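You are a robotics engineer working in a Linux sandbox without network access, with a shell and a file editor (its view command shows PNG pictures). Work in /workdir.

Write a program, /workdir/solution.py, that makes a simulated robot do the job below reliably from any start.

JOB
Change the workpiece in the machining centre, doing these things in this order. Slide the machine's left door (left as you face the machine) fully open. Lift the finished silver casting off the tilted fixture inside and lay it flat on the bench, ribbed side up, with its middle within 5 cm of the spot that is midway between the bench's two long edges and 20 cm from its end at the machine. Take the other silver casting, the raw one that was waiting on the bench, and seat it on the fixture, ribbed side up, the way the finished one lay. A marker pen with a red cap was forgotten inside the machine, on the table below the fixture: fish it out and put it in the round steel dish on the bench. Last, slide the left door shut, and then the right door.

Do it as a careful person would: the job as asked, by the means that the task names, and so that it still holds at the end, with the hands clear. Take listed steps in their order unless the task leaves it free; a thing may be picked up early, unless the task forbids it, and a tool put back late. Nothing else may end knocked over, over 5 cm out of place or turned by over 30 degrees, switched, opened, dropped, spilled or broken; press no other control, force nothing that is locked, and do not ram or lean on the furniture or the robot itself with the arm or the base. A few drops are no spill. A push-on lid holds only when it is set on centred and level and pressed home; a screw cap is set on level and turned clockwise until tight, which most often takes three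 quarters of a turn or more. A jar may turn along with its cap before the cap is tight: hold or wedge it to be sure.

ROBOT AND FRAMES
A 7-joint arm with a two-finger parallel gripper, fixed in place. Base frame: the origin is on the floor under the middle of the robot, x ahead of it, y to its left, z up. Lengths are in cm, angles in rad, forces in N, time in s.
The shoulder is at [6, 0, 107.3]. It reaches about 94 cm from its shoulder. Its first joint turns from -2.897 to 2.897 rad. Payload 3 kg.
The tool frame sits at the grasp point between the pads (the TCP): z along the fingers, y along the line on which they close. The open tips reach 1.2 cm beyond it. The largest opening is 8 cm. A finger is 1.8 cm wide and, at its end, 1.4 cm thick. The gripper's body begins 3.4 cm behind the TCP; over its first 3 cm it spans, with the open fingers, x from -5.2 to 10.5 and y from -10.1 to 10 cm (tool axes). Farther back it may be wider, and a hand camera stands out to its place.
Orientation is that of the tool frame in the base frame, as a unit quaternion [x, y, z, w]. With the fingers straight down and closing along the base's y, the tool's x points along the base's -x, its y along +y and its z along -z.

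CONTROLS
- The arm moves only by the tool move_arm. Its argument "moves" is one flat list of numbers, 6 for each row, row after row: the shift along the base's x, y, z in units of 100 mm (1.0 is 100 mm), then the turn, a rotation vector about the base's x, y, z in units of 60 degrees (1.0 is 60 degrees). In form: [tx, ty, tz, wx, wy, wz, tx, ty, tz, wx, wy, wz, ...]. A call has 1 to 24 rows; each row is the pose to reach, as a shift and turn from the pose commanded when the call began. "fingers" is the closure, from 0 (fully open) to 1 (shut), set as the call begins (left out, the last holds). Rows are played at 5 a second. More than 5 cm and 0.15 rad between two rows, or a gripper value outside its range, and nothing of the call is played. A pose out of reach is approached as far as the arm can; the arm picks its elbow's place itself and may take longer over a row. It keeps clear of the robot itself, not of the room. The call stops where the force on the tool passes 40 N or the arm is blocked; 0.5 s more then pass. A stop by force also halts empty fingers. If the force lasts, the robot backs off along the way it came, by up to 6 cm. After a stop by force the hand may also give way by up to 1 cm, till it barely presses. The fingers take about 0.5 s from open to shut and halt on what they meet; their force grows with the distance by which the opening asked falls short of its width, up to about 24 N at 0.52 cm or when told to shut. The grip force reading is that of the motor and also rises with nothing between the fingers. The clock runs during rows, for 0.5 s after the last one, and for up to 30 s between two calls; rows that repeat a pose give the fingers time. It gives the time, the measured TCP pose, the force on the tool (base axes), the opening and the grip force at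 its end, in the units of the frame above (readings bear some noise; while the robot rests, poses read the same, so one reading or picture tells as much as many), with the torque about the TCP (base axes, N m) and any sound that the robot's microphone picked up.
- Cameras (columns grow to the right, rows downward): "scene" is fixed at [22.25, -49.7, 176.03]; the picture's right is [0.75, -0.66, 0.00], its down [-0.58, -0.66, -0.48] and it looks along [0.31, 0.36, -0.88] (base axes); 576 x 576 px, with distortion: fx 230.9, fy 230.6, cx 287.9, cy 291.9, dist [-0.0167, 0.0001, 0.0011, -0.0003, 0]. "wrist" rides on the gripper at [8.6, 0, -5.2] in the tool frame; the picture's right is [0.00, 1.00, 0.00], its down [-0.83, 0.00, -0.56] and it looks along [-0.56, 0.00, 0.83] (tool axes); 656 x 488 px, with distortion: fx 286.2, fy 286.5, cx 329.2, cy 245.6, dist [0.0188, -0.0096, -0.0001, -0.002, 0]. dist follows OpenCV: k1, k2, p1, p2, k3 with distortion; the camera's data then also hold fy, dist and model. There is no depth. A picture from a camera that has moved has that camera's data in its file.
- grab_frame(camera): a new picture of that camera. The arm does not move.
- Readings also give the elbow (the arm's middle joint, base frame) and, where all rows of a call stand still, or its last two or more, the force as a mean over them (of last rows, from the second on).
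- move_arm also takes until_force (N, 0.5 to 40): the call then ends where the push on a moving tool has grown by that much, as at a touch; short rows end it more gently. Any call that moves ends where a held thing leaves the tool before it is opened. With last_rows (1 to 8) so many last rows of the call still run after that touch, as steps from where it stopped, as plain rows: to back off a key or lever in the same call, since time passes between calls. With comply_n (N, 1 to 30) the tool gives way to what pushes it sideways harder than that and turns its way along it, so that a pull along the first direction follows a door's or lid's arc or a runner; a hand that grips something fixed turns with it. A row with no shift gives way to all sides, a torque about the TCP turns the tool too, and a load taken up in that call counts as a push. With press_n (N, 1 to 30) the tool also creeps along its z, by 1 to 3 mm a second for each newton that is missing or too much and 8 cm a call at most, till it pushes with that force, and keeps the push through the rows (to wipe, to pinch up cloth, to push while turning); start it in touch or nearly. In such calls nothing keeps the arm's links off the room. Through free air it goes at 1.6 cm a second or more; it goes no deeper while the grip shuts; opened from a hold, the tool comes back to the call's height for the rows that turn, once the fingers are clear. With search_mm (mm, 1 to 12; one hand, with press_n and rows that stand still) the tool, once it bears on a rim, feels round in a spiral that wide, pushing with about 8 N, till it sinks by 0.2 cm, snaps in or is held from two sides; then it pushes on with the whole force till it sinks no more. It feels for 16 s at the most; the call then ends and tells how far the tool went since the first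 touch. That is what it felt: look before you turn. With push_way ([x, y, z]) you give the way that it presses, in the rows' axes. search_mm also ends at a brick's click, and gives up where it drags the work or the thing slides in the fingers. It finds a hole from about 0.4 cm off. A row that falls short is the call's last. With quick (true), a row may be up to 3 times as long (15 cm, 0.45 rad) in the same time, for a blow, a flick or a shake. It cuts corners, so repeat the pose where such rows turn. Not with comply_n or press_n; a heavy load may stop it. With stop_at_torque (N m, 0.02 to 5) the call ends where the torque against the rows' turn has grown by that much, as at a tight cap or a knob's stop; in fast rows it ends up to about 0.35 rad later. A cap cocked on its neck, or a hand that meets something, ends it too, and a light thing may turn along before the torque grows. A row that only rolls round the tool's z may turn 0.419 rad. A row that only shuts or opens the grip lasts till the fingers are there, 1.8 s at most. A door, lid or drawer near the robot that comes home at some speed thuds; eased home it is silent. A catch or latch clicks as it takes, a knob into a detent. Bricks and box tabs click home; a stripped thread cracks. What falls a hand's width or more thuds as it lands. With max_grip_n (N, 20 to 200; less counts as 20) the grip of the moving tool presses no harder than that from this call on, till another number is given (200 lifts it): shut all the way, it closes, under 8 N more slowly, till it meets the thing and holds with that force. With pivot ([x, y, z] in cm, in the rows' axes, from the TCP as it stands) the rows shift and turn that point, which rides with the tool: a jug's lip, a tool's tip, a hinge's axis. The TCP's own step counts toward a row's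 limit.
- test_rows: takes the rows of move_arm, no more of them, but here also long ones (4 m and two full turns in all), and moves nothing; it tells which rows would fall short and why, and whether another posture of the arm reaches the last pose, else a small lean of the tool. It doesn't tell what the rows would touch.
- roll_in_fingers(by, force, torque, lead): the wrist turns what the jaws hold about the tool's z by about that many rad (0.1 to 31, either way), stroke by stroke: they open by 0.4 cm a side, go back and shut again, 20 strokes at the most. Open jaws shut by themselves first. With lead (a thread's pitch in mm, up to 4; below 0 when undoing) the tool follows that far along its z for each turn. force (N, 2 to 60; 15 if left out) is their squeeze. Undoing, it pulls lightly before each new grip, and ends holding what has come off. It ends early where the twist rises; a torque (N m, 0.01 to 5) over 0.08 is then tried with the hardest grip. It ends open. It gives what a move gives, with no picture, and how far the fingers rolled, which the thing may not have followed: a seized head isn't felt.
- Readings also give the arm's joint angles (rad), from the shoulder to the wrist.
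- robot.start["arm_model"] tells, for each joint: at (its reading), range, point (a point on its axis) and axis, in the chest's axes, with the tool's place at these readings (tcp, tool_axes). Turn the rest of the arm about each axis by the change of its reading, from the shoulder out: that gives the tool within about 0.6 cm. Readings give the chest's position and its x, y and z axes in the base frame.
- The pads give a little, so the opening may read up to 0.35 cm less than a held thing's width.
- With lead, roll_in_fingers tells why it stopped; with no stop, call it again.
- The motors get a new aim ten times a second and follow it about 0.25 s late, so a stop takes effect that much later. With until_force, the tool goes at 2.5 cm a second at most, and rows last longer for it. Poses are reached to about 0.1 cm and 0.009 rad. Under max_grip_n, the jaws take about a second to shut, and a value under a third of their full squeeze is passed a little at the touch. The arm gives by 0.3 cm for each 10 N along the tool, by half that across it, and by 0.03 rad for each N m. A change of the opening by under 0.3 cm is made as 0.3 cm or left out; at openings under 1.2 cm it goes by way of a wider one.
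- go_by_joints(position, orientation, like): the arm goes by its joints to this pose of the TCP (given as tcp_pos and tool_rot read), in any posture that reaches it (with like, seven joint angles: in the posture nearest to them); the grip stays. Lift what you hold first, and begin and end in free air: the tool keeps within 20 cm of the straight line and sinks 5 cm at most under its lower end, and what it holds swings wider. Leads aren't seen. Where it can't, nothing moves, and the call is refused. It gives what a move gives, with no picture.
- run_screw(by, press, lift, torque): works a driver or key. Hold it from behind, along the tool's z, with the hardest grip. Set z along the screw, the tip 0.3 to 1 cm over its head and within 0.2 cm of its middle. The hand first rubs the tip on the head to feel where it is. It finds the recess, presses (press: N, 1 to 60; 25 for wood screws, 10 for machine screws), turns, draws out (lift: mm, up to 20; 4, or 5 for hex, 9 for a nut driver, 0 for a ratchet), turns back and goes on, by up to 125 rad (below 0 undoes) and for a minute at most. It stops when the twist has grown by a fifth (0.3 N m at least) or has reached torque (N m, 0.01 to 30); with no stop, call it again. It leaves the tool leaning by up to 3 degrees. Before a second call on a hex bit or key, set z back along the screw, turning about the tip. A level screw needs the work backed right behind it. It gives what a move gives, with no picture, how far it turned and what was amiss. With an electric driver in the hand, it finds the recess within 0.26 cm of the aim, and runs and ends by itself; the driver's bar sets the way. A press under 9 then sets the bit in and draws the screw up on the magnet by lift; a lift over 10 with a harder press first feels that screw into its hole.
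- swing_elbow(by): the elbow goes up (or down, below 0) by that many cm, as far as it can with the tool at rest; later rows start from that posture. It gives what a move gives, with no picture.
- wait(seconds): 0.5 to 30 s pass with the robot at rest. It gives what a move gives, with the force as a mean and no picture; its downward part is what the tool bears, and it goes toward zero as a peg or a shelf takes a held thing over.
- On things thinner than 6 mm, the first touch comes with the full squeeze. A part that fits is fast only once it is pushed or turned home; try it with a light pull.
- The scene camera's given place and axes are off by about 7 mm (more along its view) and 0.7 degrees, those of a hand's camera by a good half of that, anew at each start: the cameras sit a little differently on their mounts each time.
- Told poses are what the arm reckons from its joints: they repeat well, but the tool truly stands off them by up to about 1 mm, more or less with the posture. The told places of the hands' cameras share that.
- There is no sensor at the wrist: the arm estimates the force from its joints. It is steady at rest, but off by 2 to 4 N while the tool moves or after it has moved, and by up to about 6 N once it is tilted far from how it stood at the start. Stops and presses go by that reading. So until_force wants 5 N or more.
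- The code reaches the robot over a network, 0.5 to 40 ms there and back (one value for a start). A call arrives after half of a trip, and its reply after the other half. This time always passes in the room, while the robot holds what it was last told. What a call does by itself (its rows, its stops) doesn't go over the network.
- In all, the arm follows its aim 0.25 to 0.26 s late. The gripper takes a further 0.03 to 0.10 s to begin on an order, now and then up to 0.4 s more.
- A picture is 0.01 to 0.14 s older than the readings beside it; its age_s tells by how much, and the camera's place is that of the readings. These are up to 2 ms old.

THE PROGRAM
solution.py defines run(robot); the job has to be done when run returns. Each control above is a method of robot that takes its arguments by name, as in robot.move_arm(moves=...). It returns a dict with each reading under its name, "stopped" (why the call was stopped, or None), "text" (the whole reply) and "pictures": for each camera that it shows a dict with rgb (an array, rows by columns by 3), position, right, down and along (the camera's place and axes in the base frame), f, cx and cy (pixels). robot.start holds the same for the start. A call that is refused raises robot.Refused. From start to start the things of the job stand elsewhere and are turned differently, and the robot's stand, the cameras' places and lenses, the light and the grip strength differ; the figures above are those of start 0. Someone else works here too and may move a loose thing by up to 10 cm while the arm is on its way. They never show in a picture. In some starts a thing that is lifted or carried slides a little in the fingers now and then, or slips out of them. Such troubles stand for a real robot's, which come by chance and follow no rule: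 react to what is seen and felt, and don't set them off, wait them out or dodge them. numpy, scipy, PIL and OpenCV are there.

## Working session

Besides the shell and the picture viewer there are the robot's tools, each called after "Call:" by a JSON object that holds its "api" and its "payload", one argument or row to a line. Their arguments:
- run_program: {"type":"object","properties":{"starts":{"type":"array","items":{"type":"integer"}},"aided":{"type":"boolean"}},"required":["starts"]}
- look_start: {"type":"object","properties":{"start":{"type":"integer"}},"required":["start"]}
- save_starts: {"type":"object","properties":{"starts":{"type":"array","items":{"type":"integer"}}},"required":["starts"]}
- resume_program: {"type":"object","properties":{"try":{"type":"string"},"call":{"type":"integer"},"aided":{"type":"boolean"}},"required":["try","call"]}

Start 0 reads:
time: 0.0
tcp_pos: [34.25, -15.49, 143.31]
tool_rot: [0.0, 1.0, 0.0, 0.0]
force: [0.0, 0.0, 0.0]
ft_torque: [0.0, 0.0, 0.0]
gripper_width: 8.01
grasp_force: 0.1
joint angles: [-0.215, -0.483, -0.162, 1.569, -0.084, 2.049, -0.398]
elbow: [-1.61, 0.29, 139.09]
chest position: [0.01, 0.01, 107.29]
chest axes: [[1.0, 0.0, 0.0], [0.0, 1.0, 0.0], [0.0, 0.0, 1.0]]
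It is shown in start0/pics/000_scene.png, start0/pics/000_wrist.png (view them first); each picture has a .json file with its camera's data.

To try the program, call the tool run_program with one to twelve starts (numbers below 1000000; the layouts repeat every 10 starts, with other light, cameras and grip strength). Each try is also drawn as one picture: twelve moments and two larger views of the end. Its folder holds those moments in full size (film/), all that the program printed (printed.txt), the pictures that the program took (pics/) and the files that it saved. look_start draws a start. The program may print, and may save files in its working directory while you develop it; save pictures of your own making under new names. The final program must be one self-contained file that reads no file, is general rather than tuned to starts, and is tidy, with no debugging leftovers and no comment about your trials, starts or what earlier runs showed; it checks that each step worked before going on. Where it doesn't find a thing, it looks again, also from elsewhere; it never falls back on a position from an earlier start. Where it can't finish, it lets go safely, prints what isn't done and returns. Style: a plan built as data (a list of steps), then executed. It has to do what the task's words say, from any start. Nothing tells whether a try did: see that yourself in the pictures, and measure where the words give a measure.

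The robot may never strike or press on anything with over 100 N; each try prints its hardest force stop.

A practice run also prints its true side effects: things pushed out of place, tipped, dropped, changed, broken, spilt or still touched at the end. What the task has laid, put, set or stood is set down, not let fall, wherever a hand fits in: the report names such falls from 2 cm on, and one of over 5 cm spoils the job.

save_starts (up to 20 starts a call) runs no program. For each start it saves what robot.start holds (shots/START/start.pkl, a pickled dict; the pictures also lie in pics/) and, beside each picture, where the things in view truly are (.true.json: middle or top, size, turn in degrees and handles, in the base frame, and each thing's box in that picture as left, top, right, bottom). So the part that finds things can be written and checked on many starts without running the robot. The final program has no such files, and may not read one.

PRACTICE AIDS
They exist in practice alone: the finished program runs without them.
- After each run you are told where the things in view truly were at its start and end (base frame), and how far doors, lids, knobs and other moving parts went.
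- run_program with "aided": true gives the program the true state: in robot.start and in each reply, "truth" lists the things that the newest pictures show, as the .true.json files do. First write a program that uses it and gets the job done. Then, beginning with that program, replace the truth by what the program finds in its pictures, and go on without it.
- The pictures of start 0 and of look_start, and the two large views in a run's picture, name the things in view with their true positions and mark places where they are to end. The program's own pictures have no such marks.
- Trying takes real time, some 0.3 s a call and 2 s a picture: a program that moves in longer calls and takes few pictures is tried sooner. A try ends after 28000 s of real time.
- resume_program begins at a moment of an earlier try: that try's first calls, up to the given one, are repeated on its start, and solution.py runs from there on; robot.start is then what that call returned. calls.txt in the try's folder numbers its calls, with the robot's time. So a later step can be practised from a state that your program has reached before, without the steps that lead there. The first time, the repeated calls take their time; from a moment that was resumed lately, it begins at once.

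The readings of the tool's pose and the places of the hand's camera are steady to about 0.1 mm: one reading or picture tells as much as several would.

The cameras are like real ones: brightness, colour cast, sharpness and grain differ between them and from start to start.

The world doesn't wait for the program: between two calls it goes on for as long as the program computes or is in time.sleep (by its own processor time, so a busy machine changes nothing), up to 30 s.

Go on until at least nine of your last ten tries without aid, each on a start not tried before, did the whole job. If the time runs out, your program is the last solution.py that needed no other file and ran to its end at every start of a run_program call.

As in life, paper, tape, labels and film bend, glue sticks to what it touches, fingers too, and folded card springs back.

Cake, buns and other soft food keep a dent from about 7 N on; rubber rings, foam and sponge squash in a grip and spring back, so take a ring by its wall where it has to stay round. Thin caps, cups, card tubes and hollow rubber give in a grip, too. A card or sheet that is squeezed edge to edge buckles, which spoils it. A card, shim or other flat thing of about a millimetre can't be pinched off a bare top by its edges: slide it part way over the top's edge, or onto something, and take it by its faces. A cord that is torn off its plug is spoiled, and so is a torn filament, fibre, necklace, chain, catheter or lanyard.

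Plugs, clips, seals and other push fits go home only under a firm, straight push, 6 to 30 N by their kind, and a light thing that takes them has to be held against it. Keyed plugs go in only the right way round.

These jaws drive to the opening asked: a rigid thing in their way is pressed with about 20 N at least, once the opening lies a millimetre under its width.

```bash
cd /workdir; ls -laR . | head -50; cat start0/pics/*.json; nproc; free -g; python3 -V; python3 -c "import cv2, scipy, numpy; print(cv2.__version__, scipy.__version__, numpy.__version__)"
```

```text
.:
total 16
drwxr-xr-x  4 agent agent 4096 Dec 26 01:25 .
drwxr-xr-x 22 root  root  4096 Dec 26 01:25 ..
drwxr-xr-x  2 agent agent 4096 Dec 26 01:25 pics
drwxr-xr-x  3 agent agent 4096 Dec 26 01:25 start0

./pics:
total 8
drwxr-xr-x 2 agent agent 4096 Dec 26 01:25 .
drwxr-xr-x 4 agent agent 4096 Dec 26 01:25 ..

./start0:
total 12
drwxr-xr-x 3 agent agent 4096 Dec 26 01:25 .
drwxr-xr-x 4 agent agent 4096 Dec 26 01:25 ..
drwxr-xr-x 2 agent agent 4096 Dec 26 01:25 pics

./start0/pics:
total 940
drwxr-xr-x 2 agent agent   4096 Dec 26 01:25 .
drwxr-xr-x 3 agent agent   4096 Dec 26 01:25 ..
-rw-r--r-- 1 agent agent    273 Jan  1  1970 000_scene.json
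-rw-r--r-- 1 agent agent 501842 Jan  1  1970 000_scene.png
-rw-r--r-- 1 agent agent    274 Jan  1  1970 000_wrist.json
-rw-r--r-- 1 agent agent 442306 Jan  1  1970 000_wrist.png
{"position": [22.25, -49.7, 176.03], "right": [0.7533, -0.6577, 0.0], "down": [-0.5785, -0.6625, -0.4759], "along": [0.313, 0.3585, -0.8795], "f": 230.9, "cx": 287.9, "cy": 291.9, "fy": 230.6, "dist": [-0.0167, 0.0001, 0.0011, -0.0003, 0], "model": "radial", "age_s": 0.05}{"position": [25.61, -15.45, 148.52], "right": [-0.0013, 1.0, -0.0001], "down": [0.8274, 0.0011, 0.5616], "along": [0.5615, 0.0006, -0.8274], "f": 286.2, "cx": 329.2, "cy": 245.6, "fy": 286.5, "dist": [0.0188, -0.0096, -0.0001, -0.002, 0], "model": "radial", "age_s": 0.049}2
               total        used        free      shared  buff/cache   available
Mem:               3           0           3           0           0           3
Swap:              0           0           0
Python 3.13.15
4.12.0 1.16.1 2.3.5
```

View /workdir/start0/pics/000_scene.png

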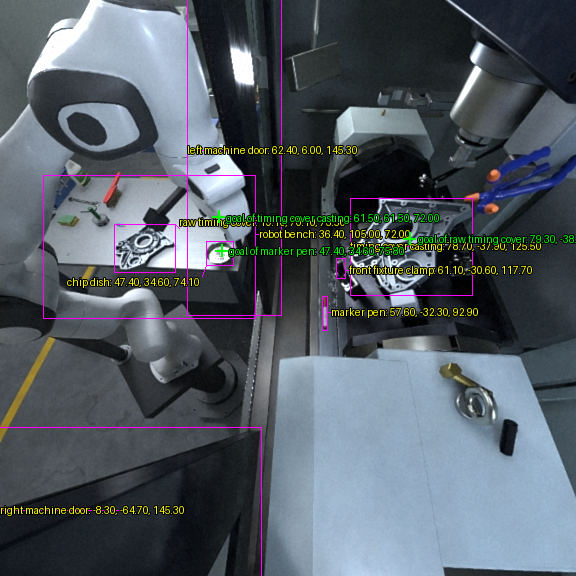

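View /workdir/start0/pics/000_wrist.png

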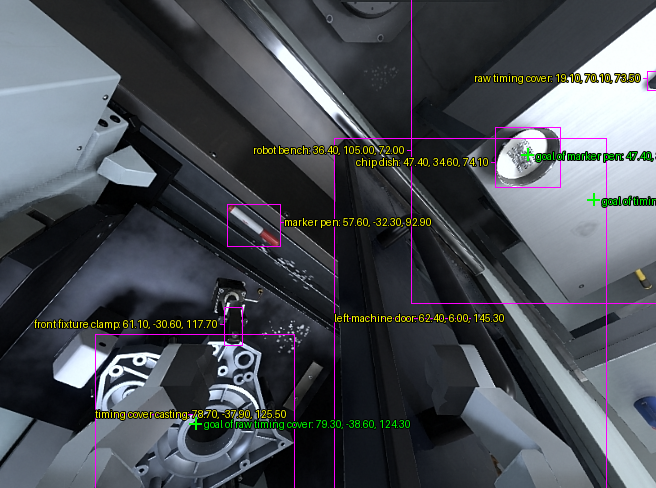

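Call:
{"api": "save_starts", "payload": {
  "starts": [0,1,2,3,4,5,6,7,8,9,10,11,12,13,14,15,16,17,18,19]
}}

```text
shots/0: start.pkl, pics/000_scene.true.json, pics/000_wrist.true.json
shots/1: start.pkl, pics/000_scene.true.json, pics/000_wrist.true.json
shots/2: start.pkl, pics/000_scene.true.json, pics/000_wrist.true.json
shots/3: start.pkl, pics/000_scene.true.json, pics/000_wrist.true.json
shots/4: start.pkl, pics/000_scene.true.json, pics/000_wrist.true.json
shots/5: start.pkl, pics/000_scene.true.json, pics/000_wrist.true.json
shots/6: start.pkl, pics/000_scene.true.json, pics/000_wrist.true.json
shots/7: start.pkl, pics/000_scene.true.json, pics/000_wrist.true.json
shots/8: start.pkl, pics/000_scene.true.json, pics/000_wrist.true.json
shots/9: start.pkl, pics/000_scene.true.json, pics/000_wrist.true.json
shots/10: start.pkl, pics/000_scene.true.json, pics/000_wrist.true.json
shots/11: start.pkl, pics/000_scene.true.json, pics/000_wrist.true.json
shots/12: start.pkl, pics/000_scene.true.json, pics/000_wrist.true.json
shots/13: start.pkl, pics/000_scene.true.json, pics/000_wrist.true.json
shots/14: start.pkl, pics/000_scene.true.json, pics/000_wrist.true.json
shots/15: start.pkl, pics/000_scene.true.json, pics/000_wrist.true.json
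shots/16: start.pkl, pics/000_scene.true.json, pics/000_wrist.true.json
shots/17: start.pkl, pics/000_scene.true.json, pics/000_wrist.true.json
shots/18: start.pkl, pics/000_scene.true.json, pics/000_wrist.true.json
shots/19: start.pkl, pics/000_scene.true.json, pics/000_wrist.true.json
```

Call:
{"api": "look_start", "payload": {
  "start": 1
}}

```text
time: 0.0
tcp_pos: [33.46, 3.07, 149.94]
tool_rot: [0.0, 1.0, 0.0, -0.001]
force: [0.0, 0.0, 0.0]
ft_torque: [0.0, 0.0, 0.0]
gripper_width: 8.0
grasp_force: 0.1
joint angles: [0.066, -0.414, 0.023, 1.283, 0.012, 2.274, 0.096]
elbow: [0.79, -0.21, 139.52]
chest position: [-0.01, 0.0, 107.31]
chest axes: [[1.0, 0.0, 0.0], [0.0, 1.0, 0.0], [0.0, 0.0, 1.0]]
pictures: runs/002_start1/pics/000_scene.png, runs/002_start1/pics/000_wrist.png
```

```bash
cd /workdir; ls -R shots/0 runs; cat shots/0/pics/*.true.json; python3 -c "
import pickle
d=pickle.load(open('shots/0/start.pkl','rb'))
for k,v in d.items():
    if k=='pictures':
        for c,p in v.items(): print(c,{kk:(vv if kk!='rgb' else vv.shape) for kk,vv in p.items()})
    else: print(k,v)
"
```

```text
runs:
002_start1

runs/002_start1:
pics

runs/002_start1/pics:
000_scene.json
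000_scene.png
000_wrist.json
000_wrist.png

shots/0:
pics
start.pkl

shots/0/pics:
000_scene.json
000_scene.png
000_scene.true.json
000_wrist.json
000_wrist.png
000_wrist.true.json
{"time_s": 0.0, "things": [{"name": "left machine door", "centre": [62.4, 6.0, 145.3], "handles": [[42.4, -4.5, 128.0]], "moves": "slides", "axis": [0.71, 0.71, 0.0], "now": 0.0, "shut_open": [0.0, 44.8], "box": [187, -12, 281, 315]}, {"name": "timing cover casting", "centre": [78.7, -37.9, 125.5], "size": [35.8, 32.5, 3.0], "yaw": -135.0, "tilt": 35, "foot_top_z": [115.0, 136.1], "box": [350, 198, 472, 295]}, {"name": "robot bench", "top": [36.4, 105.0, 72.0], "size": [48.0, 134.0], "yaw": -135.0, "box": [43, 175, 255, 318]}, {"name": "raw timing cover", "centre": [19.1, 70.1, 73.5], "size": [35.8, 32.5, 3.0], "yaw": -135.0, "tilt": 0, "foot_top_z": [72.0, 75.0], "box": [114, 224, 175, 272]}, {"name": "fixture seat", "top": [79.3, -38.6, 124.3], "size": [37.0, 34.0], "yaw": -135.0}, {"name": "marker pen", "centre": [57.6, -32.3, 92.9], "size": [13.5, 2.0, 1.8], "yaw": 45.0, "tilt": 0, "foot_top_z": [92.0, 93.8], "box": [322, 296, 327, 330]}, {"name": "chip dish", "centre": [47.4, 34.6, 74.1], "size": [15.0, 14.6, 4.2], "yaw": -135.0, "tilt": 0, "foot_top_z": [72.0, 76.2], "box": [206, 241, 233, 265]}, {"name": "right machine door", "centre": [-8.3, -64.7, 145.3], "handles": [[2.3, -44.7, 128.0]], "moves": "slides", "axis": [-0.71, -0.71, 0.0], "now": 44.8, "shut_open": [0.0, 44.8], "box": [-17, 427, 261, 599]}, {"name": "front fixture clamp", "centre": [61.1, -30.6, 117.7], "moves": "turns", "axis": [-0.42, -0.88, 0.23], "pivot": [61.7, -31.2, 116.4], "now": 72.0, "shut_open": [0.0, 72.0], "box": [336, 258, 345, 278]}]}{"time_s": 0.0, "things": [{"name": "left machine door", "centre": [62.4,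 6.0, 145.3], "handles": [[42.4, -4.5, 128.0]], "moves": "slides", "axis": [0.71, 0.71, 0.0], "now": 0.0, "shut_open": [0.0, 44.8], "box": [334, 138, 606, 495]}, {"name": "timing cover casting", "centre": [78.7, -37.9, 125.5], "size": [35.8, 32.5, 3.0], "yaw": -135.0, "tilt": 35, "foot_top_z": [115.0, 136.1], "box": [95, 334, 294, 496]}, {"name": "robot bench", "top": [36.4, 105.0, 72.0], "size": [48.0, 134.0], "yaw": -135.0, "box": [411, -4, 661, 303]}, {"name": "raw timing cover", "centre": [19.1, 70.1, 73.5], "size": [35.8, 32.5, 3.0], "yaw": -135.0, "tilt": 0, "foot_top_z": [72.0, 75.0], "box": [647, 71, 660, 90]}, {"name": "fixture seat", "top": [79.3, -38.6, 124.3], "size": [37.0, 34.0], "yaw": -135.0}, {"name": "marker pen", "centre": [57.6, -32.3, 92.9], "size": [13.5, 2.0, 1.8], "yaw": 45.0, "tilt": 0, "foot_top_z": [92.0, 93.8], "box": [227, 204, 280, 246]}, {"name": "chip dish", "centre": [47.4, 34.6, 74.1], "size": [15.0, 14.6, 4.2], "yaw": -135.0, "tilt": 0, "foot_top_z": [72.0, 76.2], "box": [495, 127, 560, 187]}, {"name": "right machine door", "centre": [-8.3, -64.7, 145.3], "handles": [[2.3, -44.7, 128.0]], "moves": "slides", "axis": [-0.71, -0.71, 0.0], "now": 44.8, "shut_open": [0.0, 44.8]}, {"name": "front fixture clamp", "centre": [61.1, -30.6, 117.7], "moves": "turns", "axis": [-0.42, -0.88, 0.23], "pivot": [61.7, -31.2, 116.4], "now": 72.0, "shut_open": [0.0, 72.0], "box": [224, 307, 242, 345]}]}stopped None
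text time: 0.0
tcp_pos: [34.25, -15.49, 143.31]
tool_rot: [0.0, 1.0, 0.0, 0.0]
force: [0.0, 0.0, 0.0]
ft_torque: [0.0, 0.0, 0.0]
gripper_width: 8.01
grasp_force: 0.1
joint angles: [-0.215, -0.483, -0.162, 1.569, -0.084, 2.049, -0.398]
elbow: [-1.61, 0.29, 139.09]
chest position: [0.01, 0.01, 107.29]
chest axes: [[1.0, 0.0, 0.0], [0.0, 1.0, 0.0], [0.0, 0.0, 1.0]]
time 0.0
tcp_pos [34.25, -15.49, 143.31]
tool_rot [0.0, 1.0, 0.0, 0.0]
force [0.0, 0.0, 0.0]
ft_torque [0.0, 0.0, 0.0]
gripper_width 8.01
grasp_force 0.1
joint angles [-0.215, -0.483, -0.162, 1.569, -0.084, 2.049, -0.398]
elbow [-1.61, 0.29, 139.09]
chest position [0.01, 0.01, 107.29]
chest axes [[1.0, 0.0, 0.0], [0.0, 1.0, 0.0], [0.0, 0.0, 1.0]]
scene {'position': array([ 22.25, -49.7 , 176.03]), 'right': array([ 0.7533, -0.6577,  0.    ]), 'down': array([-0.5785, -0.6625, -0.4759]), 'along': array([ 0.313 ,  0.3585, -0.8795]), 'f': 230.9, 'cx': 287.9, 'cy': 291.9, 'fy': 230.6, 'dist': array([-0.0167,  0.0001,  0.0011, -0.0003,  0.    ]), 'model': 'radial', 'age_s': 0.05, 'rgb': (576, 576, 3)}
wrist {'position': array([ 25.61, -15.45, 148.52]), 'right': array([-1.3e-03,  1.0e+00, -1.0e-04]), 'down': array([0.8274, 0.0011, 0.5616]), 'along': array([ 5.615e-01,  6.000e-04, -8.274e-01]), 'f': 286.2, 'cx': 329.2, 'cy': 245.6, 'fy': 286.5, 'dist': array([ 0.0188, -0.0096, -0.0001, -0.002 ,  0.    ]), 'model': 'radial', 'age_s': 0.049, 'rgb': (488, 656, 3)}
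arm_model {'at': [-0.21502, -0.48258, -0.16162, 1.56905, -0.0843, 2.04867, -0.39724], 'range': [[-2.86234, 2.86234], [-1.72788, 1.72788], [-2.86234, 2.86234], [0.10472, 3.03687], [-2.86234, 2.86234], [-0.57596, 3.12414], [-3.64774, 2.07694]], 'point': [[6.0, 0.0, 0.0], [6.0, 0.0, 0.0], [-8.33, 3.13, 27.99], [-1.56, 0.29, 31.77], [26.13, -12.08, 56.72], [26.13, -12.08, 56.72], [34.25, -15.48, 46.01]], 'axis': [[0.0, 0.0, 1.0], [0.2133, 0.977, 0.0], [-0.4534, 0.099, 0.8858], [0.3497, 0.9339, 0.0747], [0.819, -0.3435, 0.4596], [0.3868, 0.9222, -0.0001], [-0.0004, 0.0001, -1.0]], 'slides': [False, False, False, False, False, False, False], 'tcp': [34.24, -15.48, 36.01], 'tool_axes': [[-1.0, -0.0002, 0.0004], [-0.0002, 1.0, 0.0001], [-0.0004, 0.0001, -1.0]]}
```

View /workdir/runs/002_start1/pics/000_scene.png

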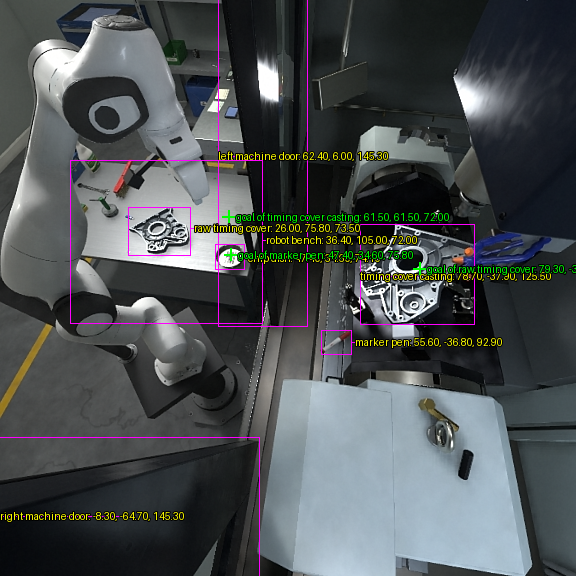

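View /workdir/runs/002_start1/pics/000_wrist.png

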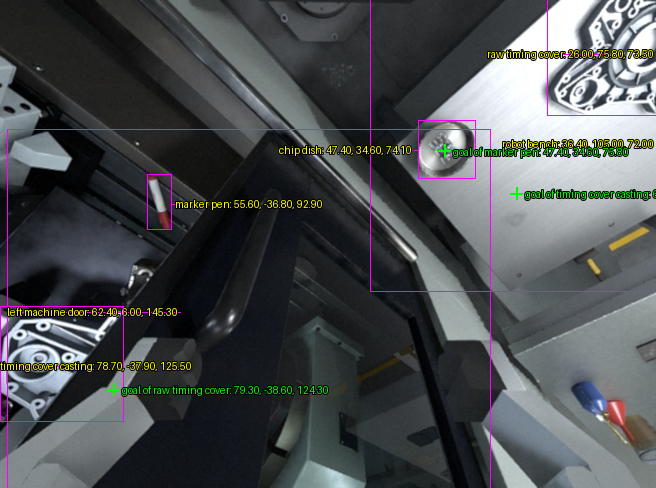

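```bash
cd /workdir; python3 -c "
import pickle,json,numpy as np
for s in range(20):
    d=pickle.load(open(f'shots/{s}/start.pkl','rb'))
    T={}
    for c in ['scene','wrist']:
        for t in json.load(open(f'shots/{s}/pics/000_{c}.true.json'))['things']: T[t['name']]=t
    p=d['pictures']['scene']
    print('---',s,d['tcp_pos'],d['tool_rot'],d['chest position'],d['joint angles'])
    print('   cam',p['position'],p['along'],p['right'],p['f'],d['pictures']['wrist']['f'])
    for n,t in T.items():
        print('     ',n,{k:v for k,v in t.items() if k in ('centre','top','yaw','now','handles','tilt')})
"
```

```text
--- 0 [34.25, -15.49, 143.31] [0.0, 1.0, 0.0, 0.0] [0.01, 0.01, 107.29] [-0.215, -0.483, -0.162, 1.569, -0.084, 2.049, -0.398]
   cam [ 22.25 -49.7  176.03] [ 0.313   0.3585 -0.8795] [ 0.7533 -0.6577  0.    ] 230.9 286.2
      left machine door {'centre': [62.4, 6.0, 145.3], 'handles': [[42.4, -4.5, 128.0]], 'now': 0.0}
      timing cover casting {'centre': [78.7, -37.9, 125.5], 'yaw': -135.0, 'tilt': 35}
      robot bench {'top': [36.4, 105.0, 72.0], 'yaw': -135.0}
      raw timing cover {'centre': [19.1, 70.1, 73.5], 'yaw': -135.0, 'tilt': 0}
      fixture seat {'top': [79.3, -38.6, 124.3], 'yaw': -135.0}
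      marker pen {'centre': [57.6, -32.3, 92.9], 'yaw': 45.0, 'tilt': 0}
      chip dish {'centre': [47.4, 34.6, 74.1], 'yaw': -135.0, 'tilt': 0}
      right machine door {'centre': [-8.3, -64.7, 145.3], 'handles': [[2.3, -44.7, 128.0]], 'now': 44.8}
      front fixture clamp {'centre': [61.1, -30.6, 117.7], 'now': 72.0}
--- 1 [33.46, 3.07, 149.94] [0.0, 1.0, 0.0, -0.001] [-0.01, 0.0, 107.31] [0.066, -0.414, 0.023, 1.283, 0.012, 2.274, 0.096]
   cam [ 22.23 -49.7  192.02] [ 0.2762  0.3687 -0.8876] [ 0.8004 -0.5995  0.    ] 269.2 286.2
      left machine door {'centre': [62.4, 6.0, 145.3], 'handles': [[42.4, -4.5, 128.0]], 'now': 0.0}
      timing cover casting {'centre': [78.7, -37.9, 125.5], 'yaw': -135.0, 'tilt': 35}
      robot bench {'top': [36.4, 105.0, 72.0], 'yaw': -135.0}
      raw timing cover {'centre': [26.0, 75.8, 73.5], 'yaw': -49.0, 'tilt': 0}
      fixture seat {'top': [79.3, -38.6, 124.3], 'yaw': -135.0}
      marker pen {'centre': [55.6, -36.8, 92.9], 'yaw': -2.0, 'tilt': 0}
      chip dish {'centre': [47.4, 34.6, 74.1], 'yaw': -135.0, 'tilt': 0}
      right machine door {'centre': [-8.3, -64.7, 145.3], 'handles': [[2.3, -44.7, 128.0]], 'now': 44.8}
--- 2 [37.08, 24.89, 143.34] [-0.001, 1.0, 0.001, 0.0] [-0.02, 0.01, 107.3] [0.679, -0.257, -0.003, 1.379, 0.0, 2.018, 0.674]
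   cam [ 22.1  -64.62 192.04] [ 0.1254  0.4629 -0.8775] [ 0.9652 -0.2614  0.    ] 217.7 286.2
      left machine door {'centre': [62.4, 13.1, 145.3], 'handles': [[42.4, 2.5, 128.0]], 'now': 0.0}
      timing cover casting {'centre': [78.7, -30.8, 125.5], 'yaw': -135.0, 'tilt': 35}
      robot bench {'top': [36.4, 112.1, 72.0], 'yaw': -135.0}
      raw timing cover {'centre': [24.2, 80.7, 73.5], 'yaw': 39.0, 'tilt': 0}
      fixture seat {'top': [79.3, -31.5, 124.3], 'yaw': -135.0}
      marker pen {'centre': [61.9, -24.0, 92.9], 'yaw': -86.0, 'tilt': 0}
      chip dish {'centre': [47.4, 41.7, 74.1], 'yaw': -135.0, 'tilt': 0}
      right machine door {'centre': [-8.3, -57.6, 145.3], 'handles': [[2.3, -37.6, 128.0]], 'now': 44.8}
--- 3 [24.32, 33.06, 143.29] [0.0, 1.0, -0.001, -0.001] [-0.01, -0.0, 107.3] [0.892, -0.319, 0.119, 1.438, 0.042, 2.021, 1.023]
   cam [ 22.18 -49.73 192.01] [ 0.2203  0.3369 -0.9154] [ 0.8369 -0.5474  0.    ] 213.6 286.2
      left machine door {'centre': [62.4, 13.1, 145.3], 'handles': [[42.4, 2.5, 128.0]], 'now': 0.0}
      timing cover casting {'centre': [78.7, -30.8, 125.5], 'yaw': -135.0, 'tilt': 35}
      robot bench {'top': [36.4, 112.1, 72.0], 'yaw': -135.0}
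      raw timing cover {'centre': [21.9, 80.5, 73.5], 'yaw': 52.0, 'tilt': 0}
      fixture seat {'top': [79.3, -31.5, 124.3], 'yaw': -135.0}
      marker pen {'centre': [59.4, -22.8, 92.9], 'yaw': 93.0, 'tilt': 0}
      chip dish {'centre': [47.4, 41.7, 74.1], 'yaw': -135.0, 'tilt': 0}
      right machine door {'centre': [-8.3, -57.6, 145.3], 'handles': [[2.3, -37.6, 128.0]], 'now': 44.8}
--- 4 [36.94, 17.89, 143.31] [0.001, 1.0, 0.0, 0.0] [0.0, 0.01, 107.31] [0.302, -0.382, 0.141, 1.491, 0.059, 2.028, 0.461]
   cam [ 22.14 -64.64 192.03] [ 0.1673  0.4471 -0.8787] [ 0.9366 -0.3505  0.    ] 213.6 286.2
      left machine door {'centre': [62.4, 13.1, 145.3], 'handles': [[42.4, 2.6, 128.0]], 'now': 0.0}
      timing cover casting {'centre': [78.7, -30.8, 125.5], 'yaw': -135.0, 'tilt': 35}
      robot bench {'top': [36.4, 112.1, 72.0], 'yaw': -135.0}
      raw timing cover {'centre': [19.1, 77.2, 73.5], 'yaw': -135.0, 'tilt': 0}
      fixture seat {'top': [79.3, -31.5, 124.3], 'yaw': -135.0}
      marker pen {'centre': [69.9, -16.8, 92.9], 'yaw': 178.0, 'tilt': 0}
      chip dish {'centre': [47.4, 41.7, 74.1], 'yaw': -135.0, 'tilt': 0}
      right machine door {'centre': [-8.3, -57.6, 145.3], 'handles': [[2.3, -37.6, 128.0]], 'now': 44.8}
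--- 5 [29.75, 15.57, 148.09] [0.0, 1.0, 0.0, 0.0] [0.01, 0.0, 107.28] [0.489, -0.454, 0.047, 1.388, 0.026, 2.208, 0.546]
   cam [ 22.28 -49.58 176.11] [ 0.3368  0.5102 -0.7913] [ 0.8345 -0.551   0.    ] 213.6 286.2
      left machine door {'centre': [62.4, 13.1, 145.3], 'handles': [[42.4, 2.5, 128.0]], 'now': 0.0}
      timing cover casting {'centre': [78.7, -30.8, 125.5], 'yaw': -135.0, 'tilt': 35}
      robot bench {'top': [36.4, 112.1, 72.0], 'yaw': -135.0}
      raw timing cover {'centre': [19.1, 77.2, 73.5], 'yaw': -135.0, 'tilt': 0}
      fixture seat {'top': [79.3, -31.5, 124.3], 'yaw': -135.0}
      marker pen {'centre': [62.6, -21.0, 92.9], 'yaw': -114.0, 'tilt': 0}
      chip dish {'centre': [47.4, 41.7, 74.1], 'yaw': -135.0, 'tilt': 0}
      right machine door {'centre': [-8.3, -57.6, 145.3], 'handles': [[2.3, -37.6, 128.0]], 'now': 44.8}
--- 6 [33.54, -1.6, 147.53] [0.0, 1.0, 0.0, 0.0] [0.0, 0.02, 107.31] [-0.014, -0.489, -0.021, 1.433, -0.012, 2.196, -0.04]
   cam [ 22.22 -49.69 176.03] [ 0.2704  0.3809 -0.8842] [ 0.8154 -0.5789  0.    ] 213.6 286.2
      left machine door {'centre': [62.4, 13.1, 145.3], 'handles': [[42.4, 2.5, 128.0]], 'now': 0.0}
      timing cover casting {'centre': [78.7, -30.8, 125.5], 'yaw': -135.0, 'tilt': 35}
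      robot bench {'top': [36.4, 112.1, 72.0], 'yaw': -135.0}
      raw timing cover {'centre': [25.7, 82.0, 73.5], 'yaw': -39.0, 'tilt': 0}
      fixture seat {'top': [79.3, -31.5, 124.3], 'yaw': -135.0}
      marker pen {'centre': [67.3, -18.0, 92.9], 'yaw': -2.0, 'tilt': 0}
      chip dish {'centre': [47.4, 41.7, 74.1], 'yaw': -135.0, 'tilt': 0}
      right machine door {'centre': [-8.3, -57.6, 145.3], 'handles': [[2.3, -37.6, 128.0]], 'now': 44.8}
--- 7 [39.6, 10.83, 143.35] [0.0, 1.0, 0.0, 0.0] [-0.0, 0.01, 107.3] [0.094, -0.394, 0.136, 1.501, 0.058, 2.03, 0.246]
   cam [ 22.26 -49.66 176.05] [ 0.3246  0.4123 -0.8513] [ 0.7857 -0.6186  0.    ] 216.0 286.2
      left machine door {'centre': [62.4, 6.0, 145.3], 'handles': [[42.4, -4.5, 128.0]], 'now': 0.0}
      timing cover casting {'centre': [78.7, -37.9, 125.5], 'yaw': -135.0, 'tilt': 35}
      robot bench {'top': [36.4, 105.0, 72.0], 'yaw': -135.0}
      raw timing cover {'centre': [19.1, 70.1, 73.5], 'yaw': -135.0, 'tilt': 0}
      fixture seat {'top': [79.3, -38.6, 124.3], 'yaw': -135.0}
      marker pen {'centre': [62.6, -30.5, 92.9], 'yaw': -87.0, 'tilt': 0}
      chip dish {'centre': [47.4, 34.6, 74.1], 'yaw': -135.0, 'tilt': 0}
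      right machine door {'centre': [-8.3, -64.7, 145.3], 'handles': [[2.3, -44.7, 128.0]], 'now': 44.8}
--- 8 [44.18, 10.08, 143.32] [0.0, 1.0, 0.0, 0.001] [0.01, 0.0, 107.29] [0.063, -0.271, 0.143, 1.389, 0.042, 2.018, 0.218]
   cam [ 22.28 -49.65 176.07] [ 0.3362  0.4233 -0.8413] [ 0.7831 -0.6219  0.    ] 213.6 286.2
      left machine door {'centre': [62.4, 6.0, 145.3], 'handles': [[42.4, -4.5, 128.0]], 'now': 0.0}
      timing cover casting {'centre': [78.7, -37.9, 125.5], 'yaw': -135.0, 'tilt': 35}
      robot bench {'top': [36.4, 105.0, 72.0], 'yaw': -135.0}
      raw timing cover {'centre': [19.1, 70.1, 73.5], 'yaw': -135.0, 'tilt': 0}
      fixture seat {'top': [79.3, -38.6, 124.3], 'yaw': -135.0}
      marker pen {'centre': [69.2, -24.8, 92.9], 'yaw': 127.0, 'tilt': 0}
      chip dish {'centre': [47.4, 34.6, 74.1], 'yaw': -135.0, 'tilt': 0}
      right machine door {'centre': [-8.3, -64.7, 145.3], 'handles': [[2.3, -44.7, 128.0]], 'now': 44.8}
--- 9 [25.92, 21.34, 146.65] [0.002, 1.0, 0.0, 0.001] [0.02, 0.01, 107.31] [0.44, -0.489, 0.194, 1.454, 0.108, 2.166, 0.677]
   cam [ 22.29 -49.65 192.07] [ 0.3489  0.428  -0.8337] [ 0.7751 -0.6318  0.    ] 217.2 286.2
      left machine door {'centre': [62.4, 6.1, 145.3], 'handles': [[42.4, -4.5, 128.0]], 'now': 0.0}
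      timing cover casting {'centre': [78.7, -37.8, 125.5], 'yaw': -135.0, 'tilt': 35}
      robot bench {'top': [36.4, 105.0, 72.0], 'yaw': -135.0}
      raw timing cover {'centre': [19.1, 70.1, 73.5], 'yaw': -135.0, 'tilt': 0}
      fixture seat {'top': [79.3, -38.6, 124.3], 'yaw': -135.0}
      marker pen {'centre': [50.9, -37.9, 92.9], 'yaw': -127.0, 'tilt': 0}
      chip dish {'centre': [47.4, 34.7, 74.1], 'yaw': -135.0, 'tilt': 0}
      right machine door {'centre': [-8.3, -64.7, 145.3], 'handles': [[2.3, -44.7, 128.0]], 'now': 44.8}
--- 10 [30.25, 27.76, 143.34] [0.0, 1.0, 0.0, 0.0] [-0.01, -0.02, 107.31] [0.682, -0.347, 0.113, 1.463, 0.042, 2.025, 0.808]
   cam [ 22.29 -49.6  176.1 ] [ 0.3517  0.4854 -0.8004] [ 0.8098 -0.5868  0.    ] 213.6 286.2
      left machine door {'centre': [62.4, 6.0, 145.3], 'handles': [[42.4, -4.5, 128.0]], 'now': 0.0}
      timing cover casting {'centre': [78.7, -37.9, 125.5], 'yaw': -135.0, 'tilt': 35}
      robot bench {'top': [36.4, 105.0, 72.0], 'yaw': -135.0}
      raw timing cover {'centre': [19.1, 70.1, 73.5], 'yaw': -135.0, 'tilt': 0}
      fixture seat {'top': [79.3, -38.6, 124.3], 'yaw': -135.0}
      marker pen {'centre': [57.6, -32.3, 92.9], 'yaw': 45.0, 'tilt': 0}
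      chip dish {'centre': [47.4, 34.6, 74.1], 'yaw': -135.0, 'tilt': 0}
      right machine door {'centre': [-8.3, -64.7, 145.3], 'handles': [[2.3, -44.7, 128.0]], 'now': 44.8}
--- 11 [33.57, 0.24, 146.5] [0.0, 1.0, 0.0, 0.0] [-0.0, 0.01, 107.29] [0.005, -0.517, 0.002, 1.492, 0.002, 2.166, 0.007]
   cam [ 22.25 -49.67 176.04] [ 0.3079  0.3964 -0.8649] [ 0.7897 -0.6135  0.    ] 224.5 286.2
      left machine door {'centre': [62.4, 6.0, 145.3], 'handles': [[42.4, -4.5, 128.0]], 'now': 0.0}
      timing cover casting {'centre': [78.7, -37.9, 125.5], 'yaw': -135.0, 'tilt': 35}
      robot bench {'top': [36.4, 105.0, 72.0], 'yaw': -135.0}
      raw timing cover {'centre': [26.0, 75.8, 73.5], 'yaw': -49.0, 'tilt': 0}
      fixture seat {'top': [79.3, -38.6, 124.3], 'yaw': -135.0}
      marker pen {'centre': [55.6, -36.8, 92.9], 'yaw': -2.0, 'tilt': 0}
      chip dish {'centre': [47.4, 34.6, 74.1], 'yaw': -135.0, 'tilt': 0}
      right machine door {'centre': [-8.3, -64.7, 145.3], 'handles': [[2.3, -44.7, 128.0]], 'now': 44.8}
--- 12 [31.16, 26.7, 143.31] [0.0, 1.0, 0.0, 0.0] [0.01, 0.01, 107.3] [0.635, -0.351, 0.119, 1.466, 0.045, 2.025, 0.766]
   cam [ 22.18 -49.75 191.99] [ 0.216   0.3013 -0.9287] [ 0.8127 -0.5827  0.    ] 213.6 286.2
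      left machine door {'centre': [62.4, 13.1, 145.3], 'handles': [[42.4, 2.6, 128.0]], 'now': 0.0}
      timing cover casting {'centre': [78.7, -30.8, 125.5], 'yaw': -135.0, 'tilt': 35}
      robot bench {'top': [36.4, 112.1, 72.0], 'yaw': -135.0}
      raw timing cover {'centre': [24.2, 80.7, 73.5], 'yaw': 39.0, 'tilt': 0}
      fixture seat {'top': [79.3, -31.5, 124.3], 'yaw': -135.0}
      marker pen {'centre': [61.9, -24.0, 92.9], 'yaw': -86.0, 'tilt': 0}
      chip dish {'centre': [47.4, 41.7, 74.1], 'yaw': -135.0, 'tilt': 0}
      right machine door {'centre': [-8.3, -57.6, 145.3], 'handles': [[2.3, -37.6, 128.0]], 'now': 44.8}
--- 13 [33.23, -5.06, 150.67] [0.001, 1.0, 0.0, 0.0] [-0.01, 0.01, 107.29] [-0.063, -0.387, -0.063, 1.23, -0.033, 2.3, -0.141]
   cam [ 22.23 -49.64 176.05] [ 0.2714  0.4302 -0.861 ] [ 0.8457 -0.5336  0.    ] 213.6 286.2
      left machine door {'centre': [62.4, 13.1, 145.3], 'handles': [[42.4, 2.5, 128.0]], 'now': 0.0}
      timing cover casting {'centre': [78.7, -30.8, 125.5], 'yaw': -135.0, 'tilt': 35}
      robot bench {'top': [36.4, 112.1, 72.0], 'yaw': -135.0}
      raw timing cover {'centre': [21.9, 80.5, 73.5], 'yaw': 52.0, 'tilt': 0}
      fixture seat {'top': [79.3, -31.5, 124.3], 'yaw': -135.0}
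      marker pen {'centre': [59.4, -22.8, 92.9], 'yaw': 93.0, 'tilt': 0}
      chip dish {'centre': [47.4, 41.7, 74.1], 'yaw': -135.0, 'tilt': 0}
      right machine door {'centre': [-8.3, -57.6, 145.3], 'handles': [[2.3, -37.6, 128.0]], 'now': 44.8}
--- 14 [34.86, -21.57, 143.32] [0.0, 1.0, 0.0, 0.0] [-0.01, 0.01, 107.29] [-0.318, -0.379, -0.209, 1.482, -0.086, 2.03, -0.55]
   cam [ 22.06 -49.69 176.  ] [ 0.0774  0.3857 -0.9194] [ 0.9805 -0.1968  0.    ] 213.6 286.2
      left machine door {'centre': [62.4, 13.1, 145.3], 'handles': [[42.4, 2.6, 128.0]], 'now': 0.0}
      timing cover casting {'centre': [78.7, -30.8, 125.5], 'yaw': -135.0, 'tilt': 35}
      robot bench {'top': [36.4, 112.1, 72.0], 'yaw': -135.0}
      raw timing cover {'centre': [19.1, 77.2, 73.5], 'yaw': -135.0, 'tilt': 0}
      fixture seat {'top': [79.3, -31.5, 124.3], 'yaw': -135.0}
      marker pen {'centre': [69.9, -16.8, 92.9], 'yaw': 178.0, 'tilt': 0}
      chip dish {'centre': [47.4, 41.7, 74.1], 'yaw': -135.0, 'tilt': 0}
      right machine door {'centre': [-8.3, -57.6, 145.3], 'handles': [[2.3, -37.6, 128.0]], 'now': 44.8}
      front fixture clamp {'centre': [61.2, -23.5, 117.7], 'now': 72.0}
      front piston rod {'centre': [62.3, -25.6, 111.7], 'now': 1.33}
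--- 15 [40.05, 6.58, 143.32] [0.0, 1.0, 0.001, 0.0] [-0.0, 0.0, 107.31] [0.021, -0.408, 0.105, 1.517, 0.047, 2.032, 0.138]
   cam [ 22.45 -49.31 175.29] [ 0.2669  0.4034 -0.8753] [ 0.834  -0.5518  0.    ] 213.6 286.2
      left machine door {'centre': [62.4, 13.1, 145.3], 'handles': [[42.4, 2.6, 128.0]], 'now': 0.0}
      timing cover casting {'centre': [78.7, -30.8, 125.5], 'yaw': -135.0, 'tilt': 35}
      robot bench {'top': [36.4, 112.1, 72.0], 'yaw': -135.0}
      raw timing cover {'centre': [19.1, 77.2, 73.5], 'yaw': -135.0, 'tilt': 0}
      fixture seat {'top': [79.3, -31.5, 124.3], 'yaw': -135.0}
      marker pen {'centre': [62.6, -21.0, 92.9], 'yaw': -114.0, 'tilt': 0}
      chip dish {'centre': [47.4, 41.7, 74.1], 'yaw': -135.0, 'tilt': 0}
      right machine door {'centre': [-8.3, -57.6, 145.3], 'handles': [[2.3, -37.6, 128.0]], 'now': 44.8}
      front fixture clamp {'centre': [61.2, -23.5, 117.7], 'now': 72.0}
--- 16 [23.14, 24.38, 148.9] [0.0, 1.0, 0.001, 0.0] [-0.0, 0.0, 107.3] [0.913, -0.393, 0.024, 1.307, 0.012, 2.225, 0.942]
   cam [ 22.19 -49.63 176.05] [ 0.2357  0.4623 -0.8548] [ 0.8909 -0.4542  0.    ] 213.6 286.2
      left machine door {'centre': [62.4, 13.1, 145.3], 'handles': [[42.4, 2.6, 128.0]], 'now': 0.0}
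      timing cover casting {'centre': [78.7, -30.8, 125.5], 'yaw': -135.0, 'tilt': 35}
      robot bench {'top': [36.4, 112.1, 72.0], 'yaw': -135.0}
      raw timing cover {'centre': [25.7, 82.0, 73.5], 'yaw': -39.0, 'tilt': 0}
      fixture seat {'top': [79.3, -31.5, 124.3], 'yaw': -135.0}
      marker pen {'centre': [67.3, -17.9, 92.9], 'yaw': -1.0, 'tilt': 0}
      chip dish {'centre': [47.4, 41.7, 74.1], 'yaw': -135.0, 'tilt': 0}
      right machine door {'centre': [-8.3, -57.6, 145.3], 'handles': [[2.3, -37.6, 128.0]], 'now': 44.8}
--- 17 [26.19, -20.95, 146.68] [-0.002, 1.0, -0.001, 0.001] [0.02, 0.01, 107.3] [-0.283, -0.506, -0.262, 1.452, -0.154, 2.175, -0.604]
   cam [ 22.25 -49.72 176.02] [ 0.3067  0.338  -0.8898] [ 0.7405 -0.6721  0.    ] 235.8 286.2
      left machine door {'centre': [62.4, 6.0, 145.3], 'handles': [[42.4, -4.5, 128.0]], 'now': 0.0}
      timing cover casting {'centre': [78.7, -37.9, 125.5], 'yaw': -135.0, 'tilt': 35}
      raw timing cover {'centre': [19.1, 70.1, 73.5], 'yaw': -135.0, 'tilt': 0}
      fixture seat {'top': [79.3, -38.6, 124.3], 'yaw': -135.0}
      marker pen {'centre': [62.6, -30.5, 92.9], 'yaw': -87.0, 'tilt': 0}
      chip dish {'centre': [47.4, 34.6, 74.1], 'yaw': -135.0, 'tilt': 0}
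      right machine door {'centre': [-8.3, -64.7, 145.3], 'handles': [[2.3, -44.7, 128.0]], 'now': 44.8}
--- 18 [30.94, -13.08, 150.35] [0.0, 1.0, 0.0, 0.0] [0.0, 0.01, 107.31] [-0.293, -0.389, -0.099, 1.243, -0.051, 2.286, -0.419]
   cam [ 22.28 -49.67 176.06] [ 0.3366  0.4019 -0.8516] [ 0.7667 -0.6421  0.    ] 213.6 286.2
      left machine door {'centre': [62.4, 6.0, 145.3], 'handles': [[42.4, -4.5, 128.0]], 'now': 0.0}
      timing cover casting {'centre': [78.7, -37.9, 125.5], 'yaw': -135.0, 'tilt': 35}
      robot bench {'top': [36.4, 105.0, 72.0], 'yaw': -135.0}
      raw timing cover {'centre': [19.1, 70.1, 73.5], 'yaw': -135.0, 'tilt': 0}
      fixture seat {'top': [79.3, -38.6, 124.3], 'yaw': -135.0}
      marker pen {'centre': [69.2, -24.8, 92.9], 'yaw': 127.0, 'tilt': 0}
      chip dish {'centre': [47.4, 34.6, 74.1], 'yaw': -135.0, 'tilt': 0}
      right machine door {'centre': [-8.3, -64.7, 145.3], 'handles': [[2.3, -44.7, 128.0]], 'now': 44.8}
--- 19 [30.52, 30.49, 143.33] [0.0, 1.0, 0.0, 0.0] [0.01, -0.01, 107.3] [0.836, -0.278, 0.04, 1.4, 0.012, 2.019, 0.881]
   cam [ 22.3  -49.59 176.11] [ 0.3626  0.4976 -0.788 ] [ 0.8082 -0.589   0.    ] 213.6 286.2
      left machine door {'centre': [62.4, 6.1, 145.3], 'handles': [[42.4, -4.5, 128.0]], 'now': 0.0}
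      timing cover casting {'centre': [78.7, -37.8, 125.5], 'yaw': -135.0, 'tilt': 35}
      robot bench {'top': [36.4, 105.0, 72.0], 'yaw': -135.0}
      raw timing cover {'centre': [19.1, 70.1, 73.5], 'yaw': -135.0, 'tilt': 0}
      fixture seat {'top': [79.3, -38.6, 124.3], 'yaw': -135.0}
      marker pen {'centre': [50.9, -37.9, 92.9], 'yaw': -127.0, 'tilt': 0}
      chip dish {'centre': [47.4, 34.7, 74.1], 'yaw': -135.0, 'tilt': 0}
      right machine door {'centre': [-8.3, -64.7, 145.3], 'handles': [[2.3, -44.7, 128.0]], 'now': 44.8}
```

```bash
cd /workdir; mkdir -p v; python3 -c "
from PIL import Image
im=Image.new('RGB',(1728,1152))
for i,s in enumerate([0,2,4,5,9,14]):
    im.paste(Image.open(f'shots/{s}/pics/000_scene.png'),((i%3)*576,(i//3)*576))
im.save('v/a.png')
im=Image.new('RGB',(656*3,488*2))
for i,s in enumerate([0,2,4,17,9,14]):
    im.paste(Image.open(f'shots/{s}/pics/000_wrist.png'),((i%3)*656,(i//3)*488))
im.save('v/b.png')
"; cat shots/14/pics/*wrist.true.json
```

```text
{"time_s": 0.0, "things": [{"name": "left machine door", "centre": [62.4, 13.1, 145.3], "handles": [[42.4, 2.6, 128.0]], "moves": "slides", "axis": [0.71, 0.71, 0.0], "now": 0.0, "shut_open": [0.0, 44.8], "box": [392, 130, 661, 495]}, {"name": "timing cover casting", "centre": [78.7, -30.8, 125.5], "size": [35.8, 32.5, 3.0], "yaw": -135.0, "tilt": 35, "foot_top_z": [115.0, 136.1], "box": [181, 331, 364, 496]}, {"name": "robot bench", "top": [36.4, 112.1, 72.0], "size": [48.0, 134.0], "yaw": -135.0, "box": [440, -4, 661, 299]}, {"name": "raw timing cover", "centre": [19.1, 77.2, 73.5], "size": [35.8, 32.5, 3.0], "yaw": -135.0, "tilt": 0, "foot_top_z": [72.0, 75.0]}, {"name": "fixture seat", "top": [79.3, -31.5, 124.3], "size": [37.0, 34.0], "yaw": -135.0}, {"name": "marker pen",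 "centre": [69.9, -16.8, 92.9], "size": [13.5, 2.0, 1.8], "yaw": 178.0, "tilt": 0, "foot_top_z": [92.0, 93.8], "box": [344, 241, 356, 288]}, {"name": "chip dish", "centre": [47.4, 41.7, 74.1], "size": [15.0, 14.6, 4.2], "yaw": -135.0, "tilt": 0, "foot_top_z": [72.0, 76.2], "box": [550, 118, 622, 180]}, {"name": "right machine door", "centre": [-8.3, -57.6, 145.3], "handles": [[2.3, -37.6, 128.0]], "moves": "slides", "axis": [-0.71, -0.71, 0.0], "now": 44.8, "shut_open": [0.0, 44.8]}, {"name": "front fixture clamp", "centre": [61.2, -23.5, 117.7], "moves": "turns", "axis": [-0.42, -0.88, 0.23], "pivot": [61.7, -24.1, 116.4], "now": 72.0, "shut_open": [0.0, 72.0], "box": [304, 303, 329, 341]}, {"name": "front piston rod", "centre": [62.3, -25.6, 111.7], "moves": "slides", "axis": [0.41, -0.41, -0.82], "now": 1.33, "shut_open": [0.0, 1.3], "box": [300, 290, 324, 311]}]}
```

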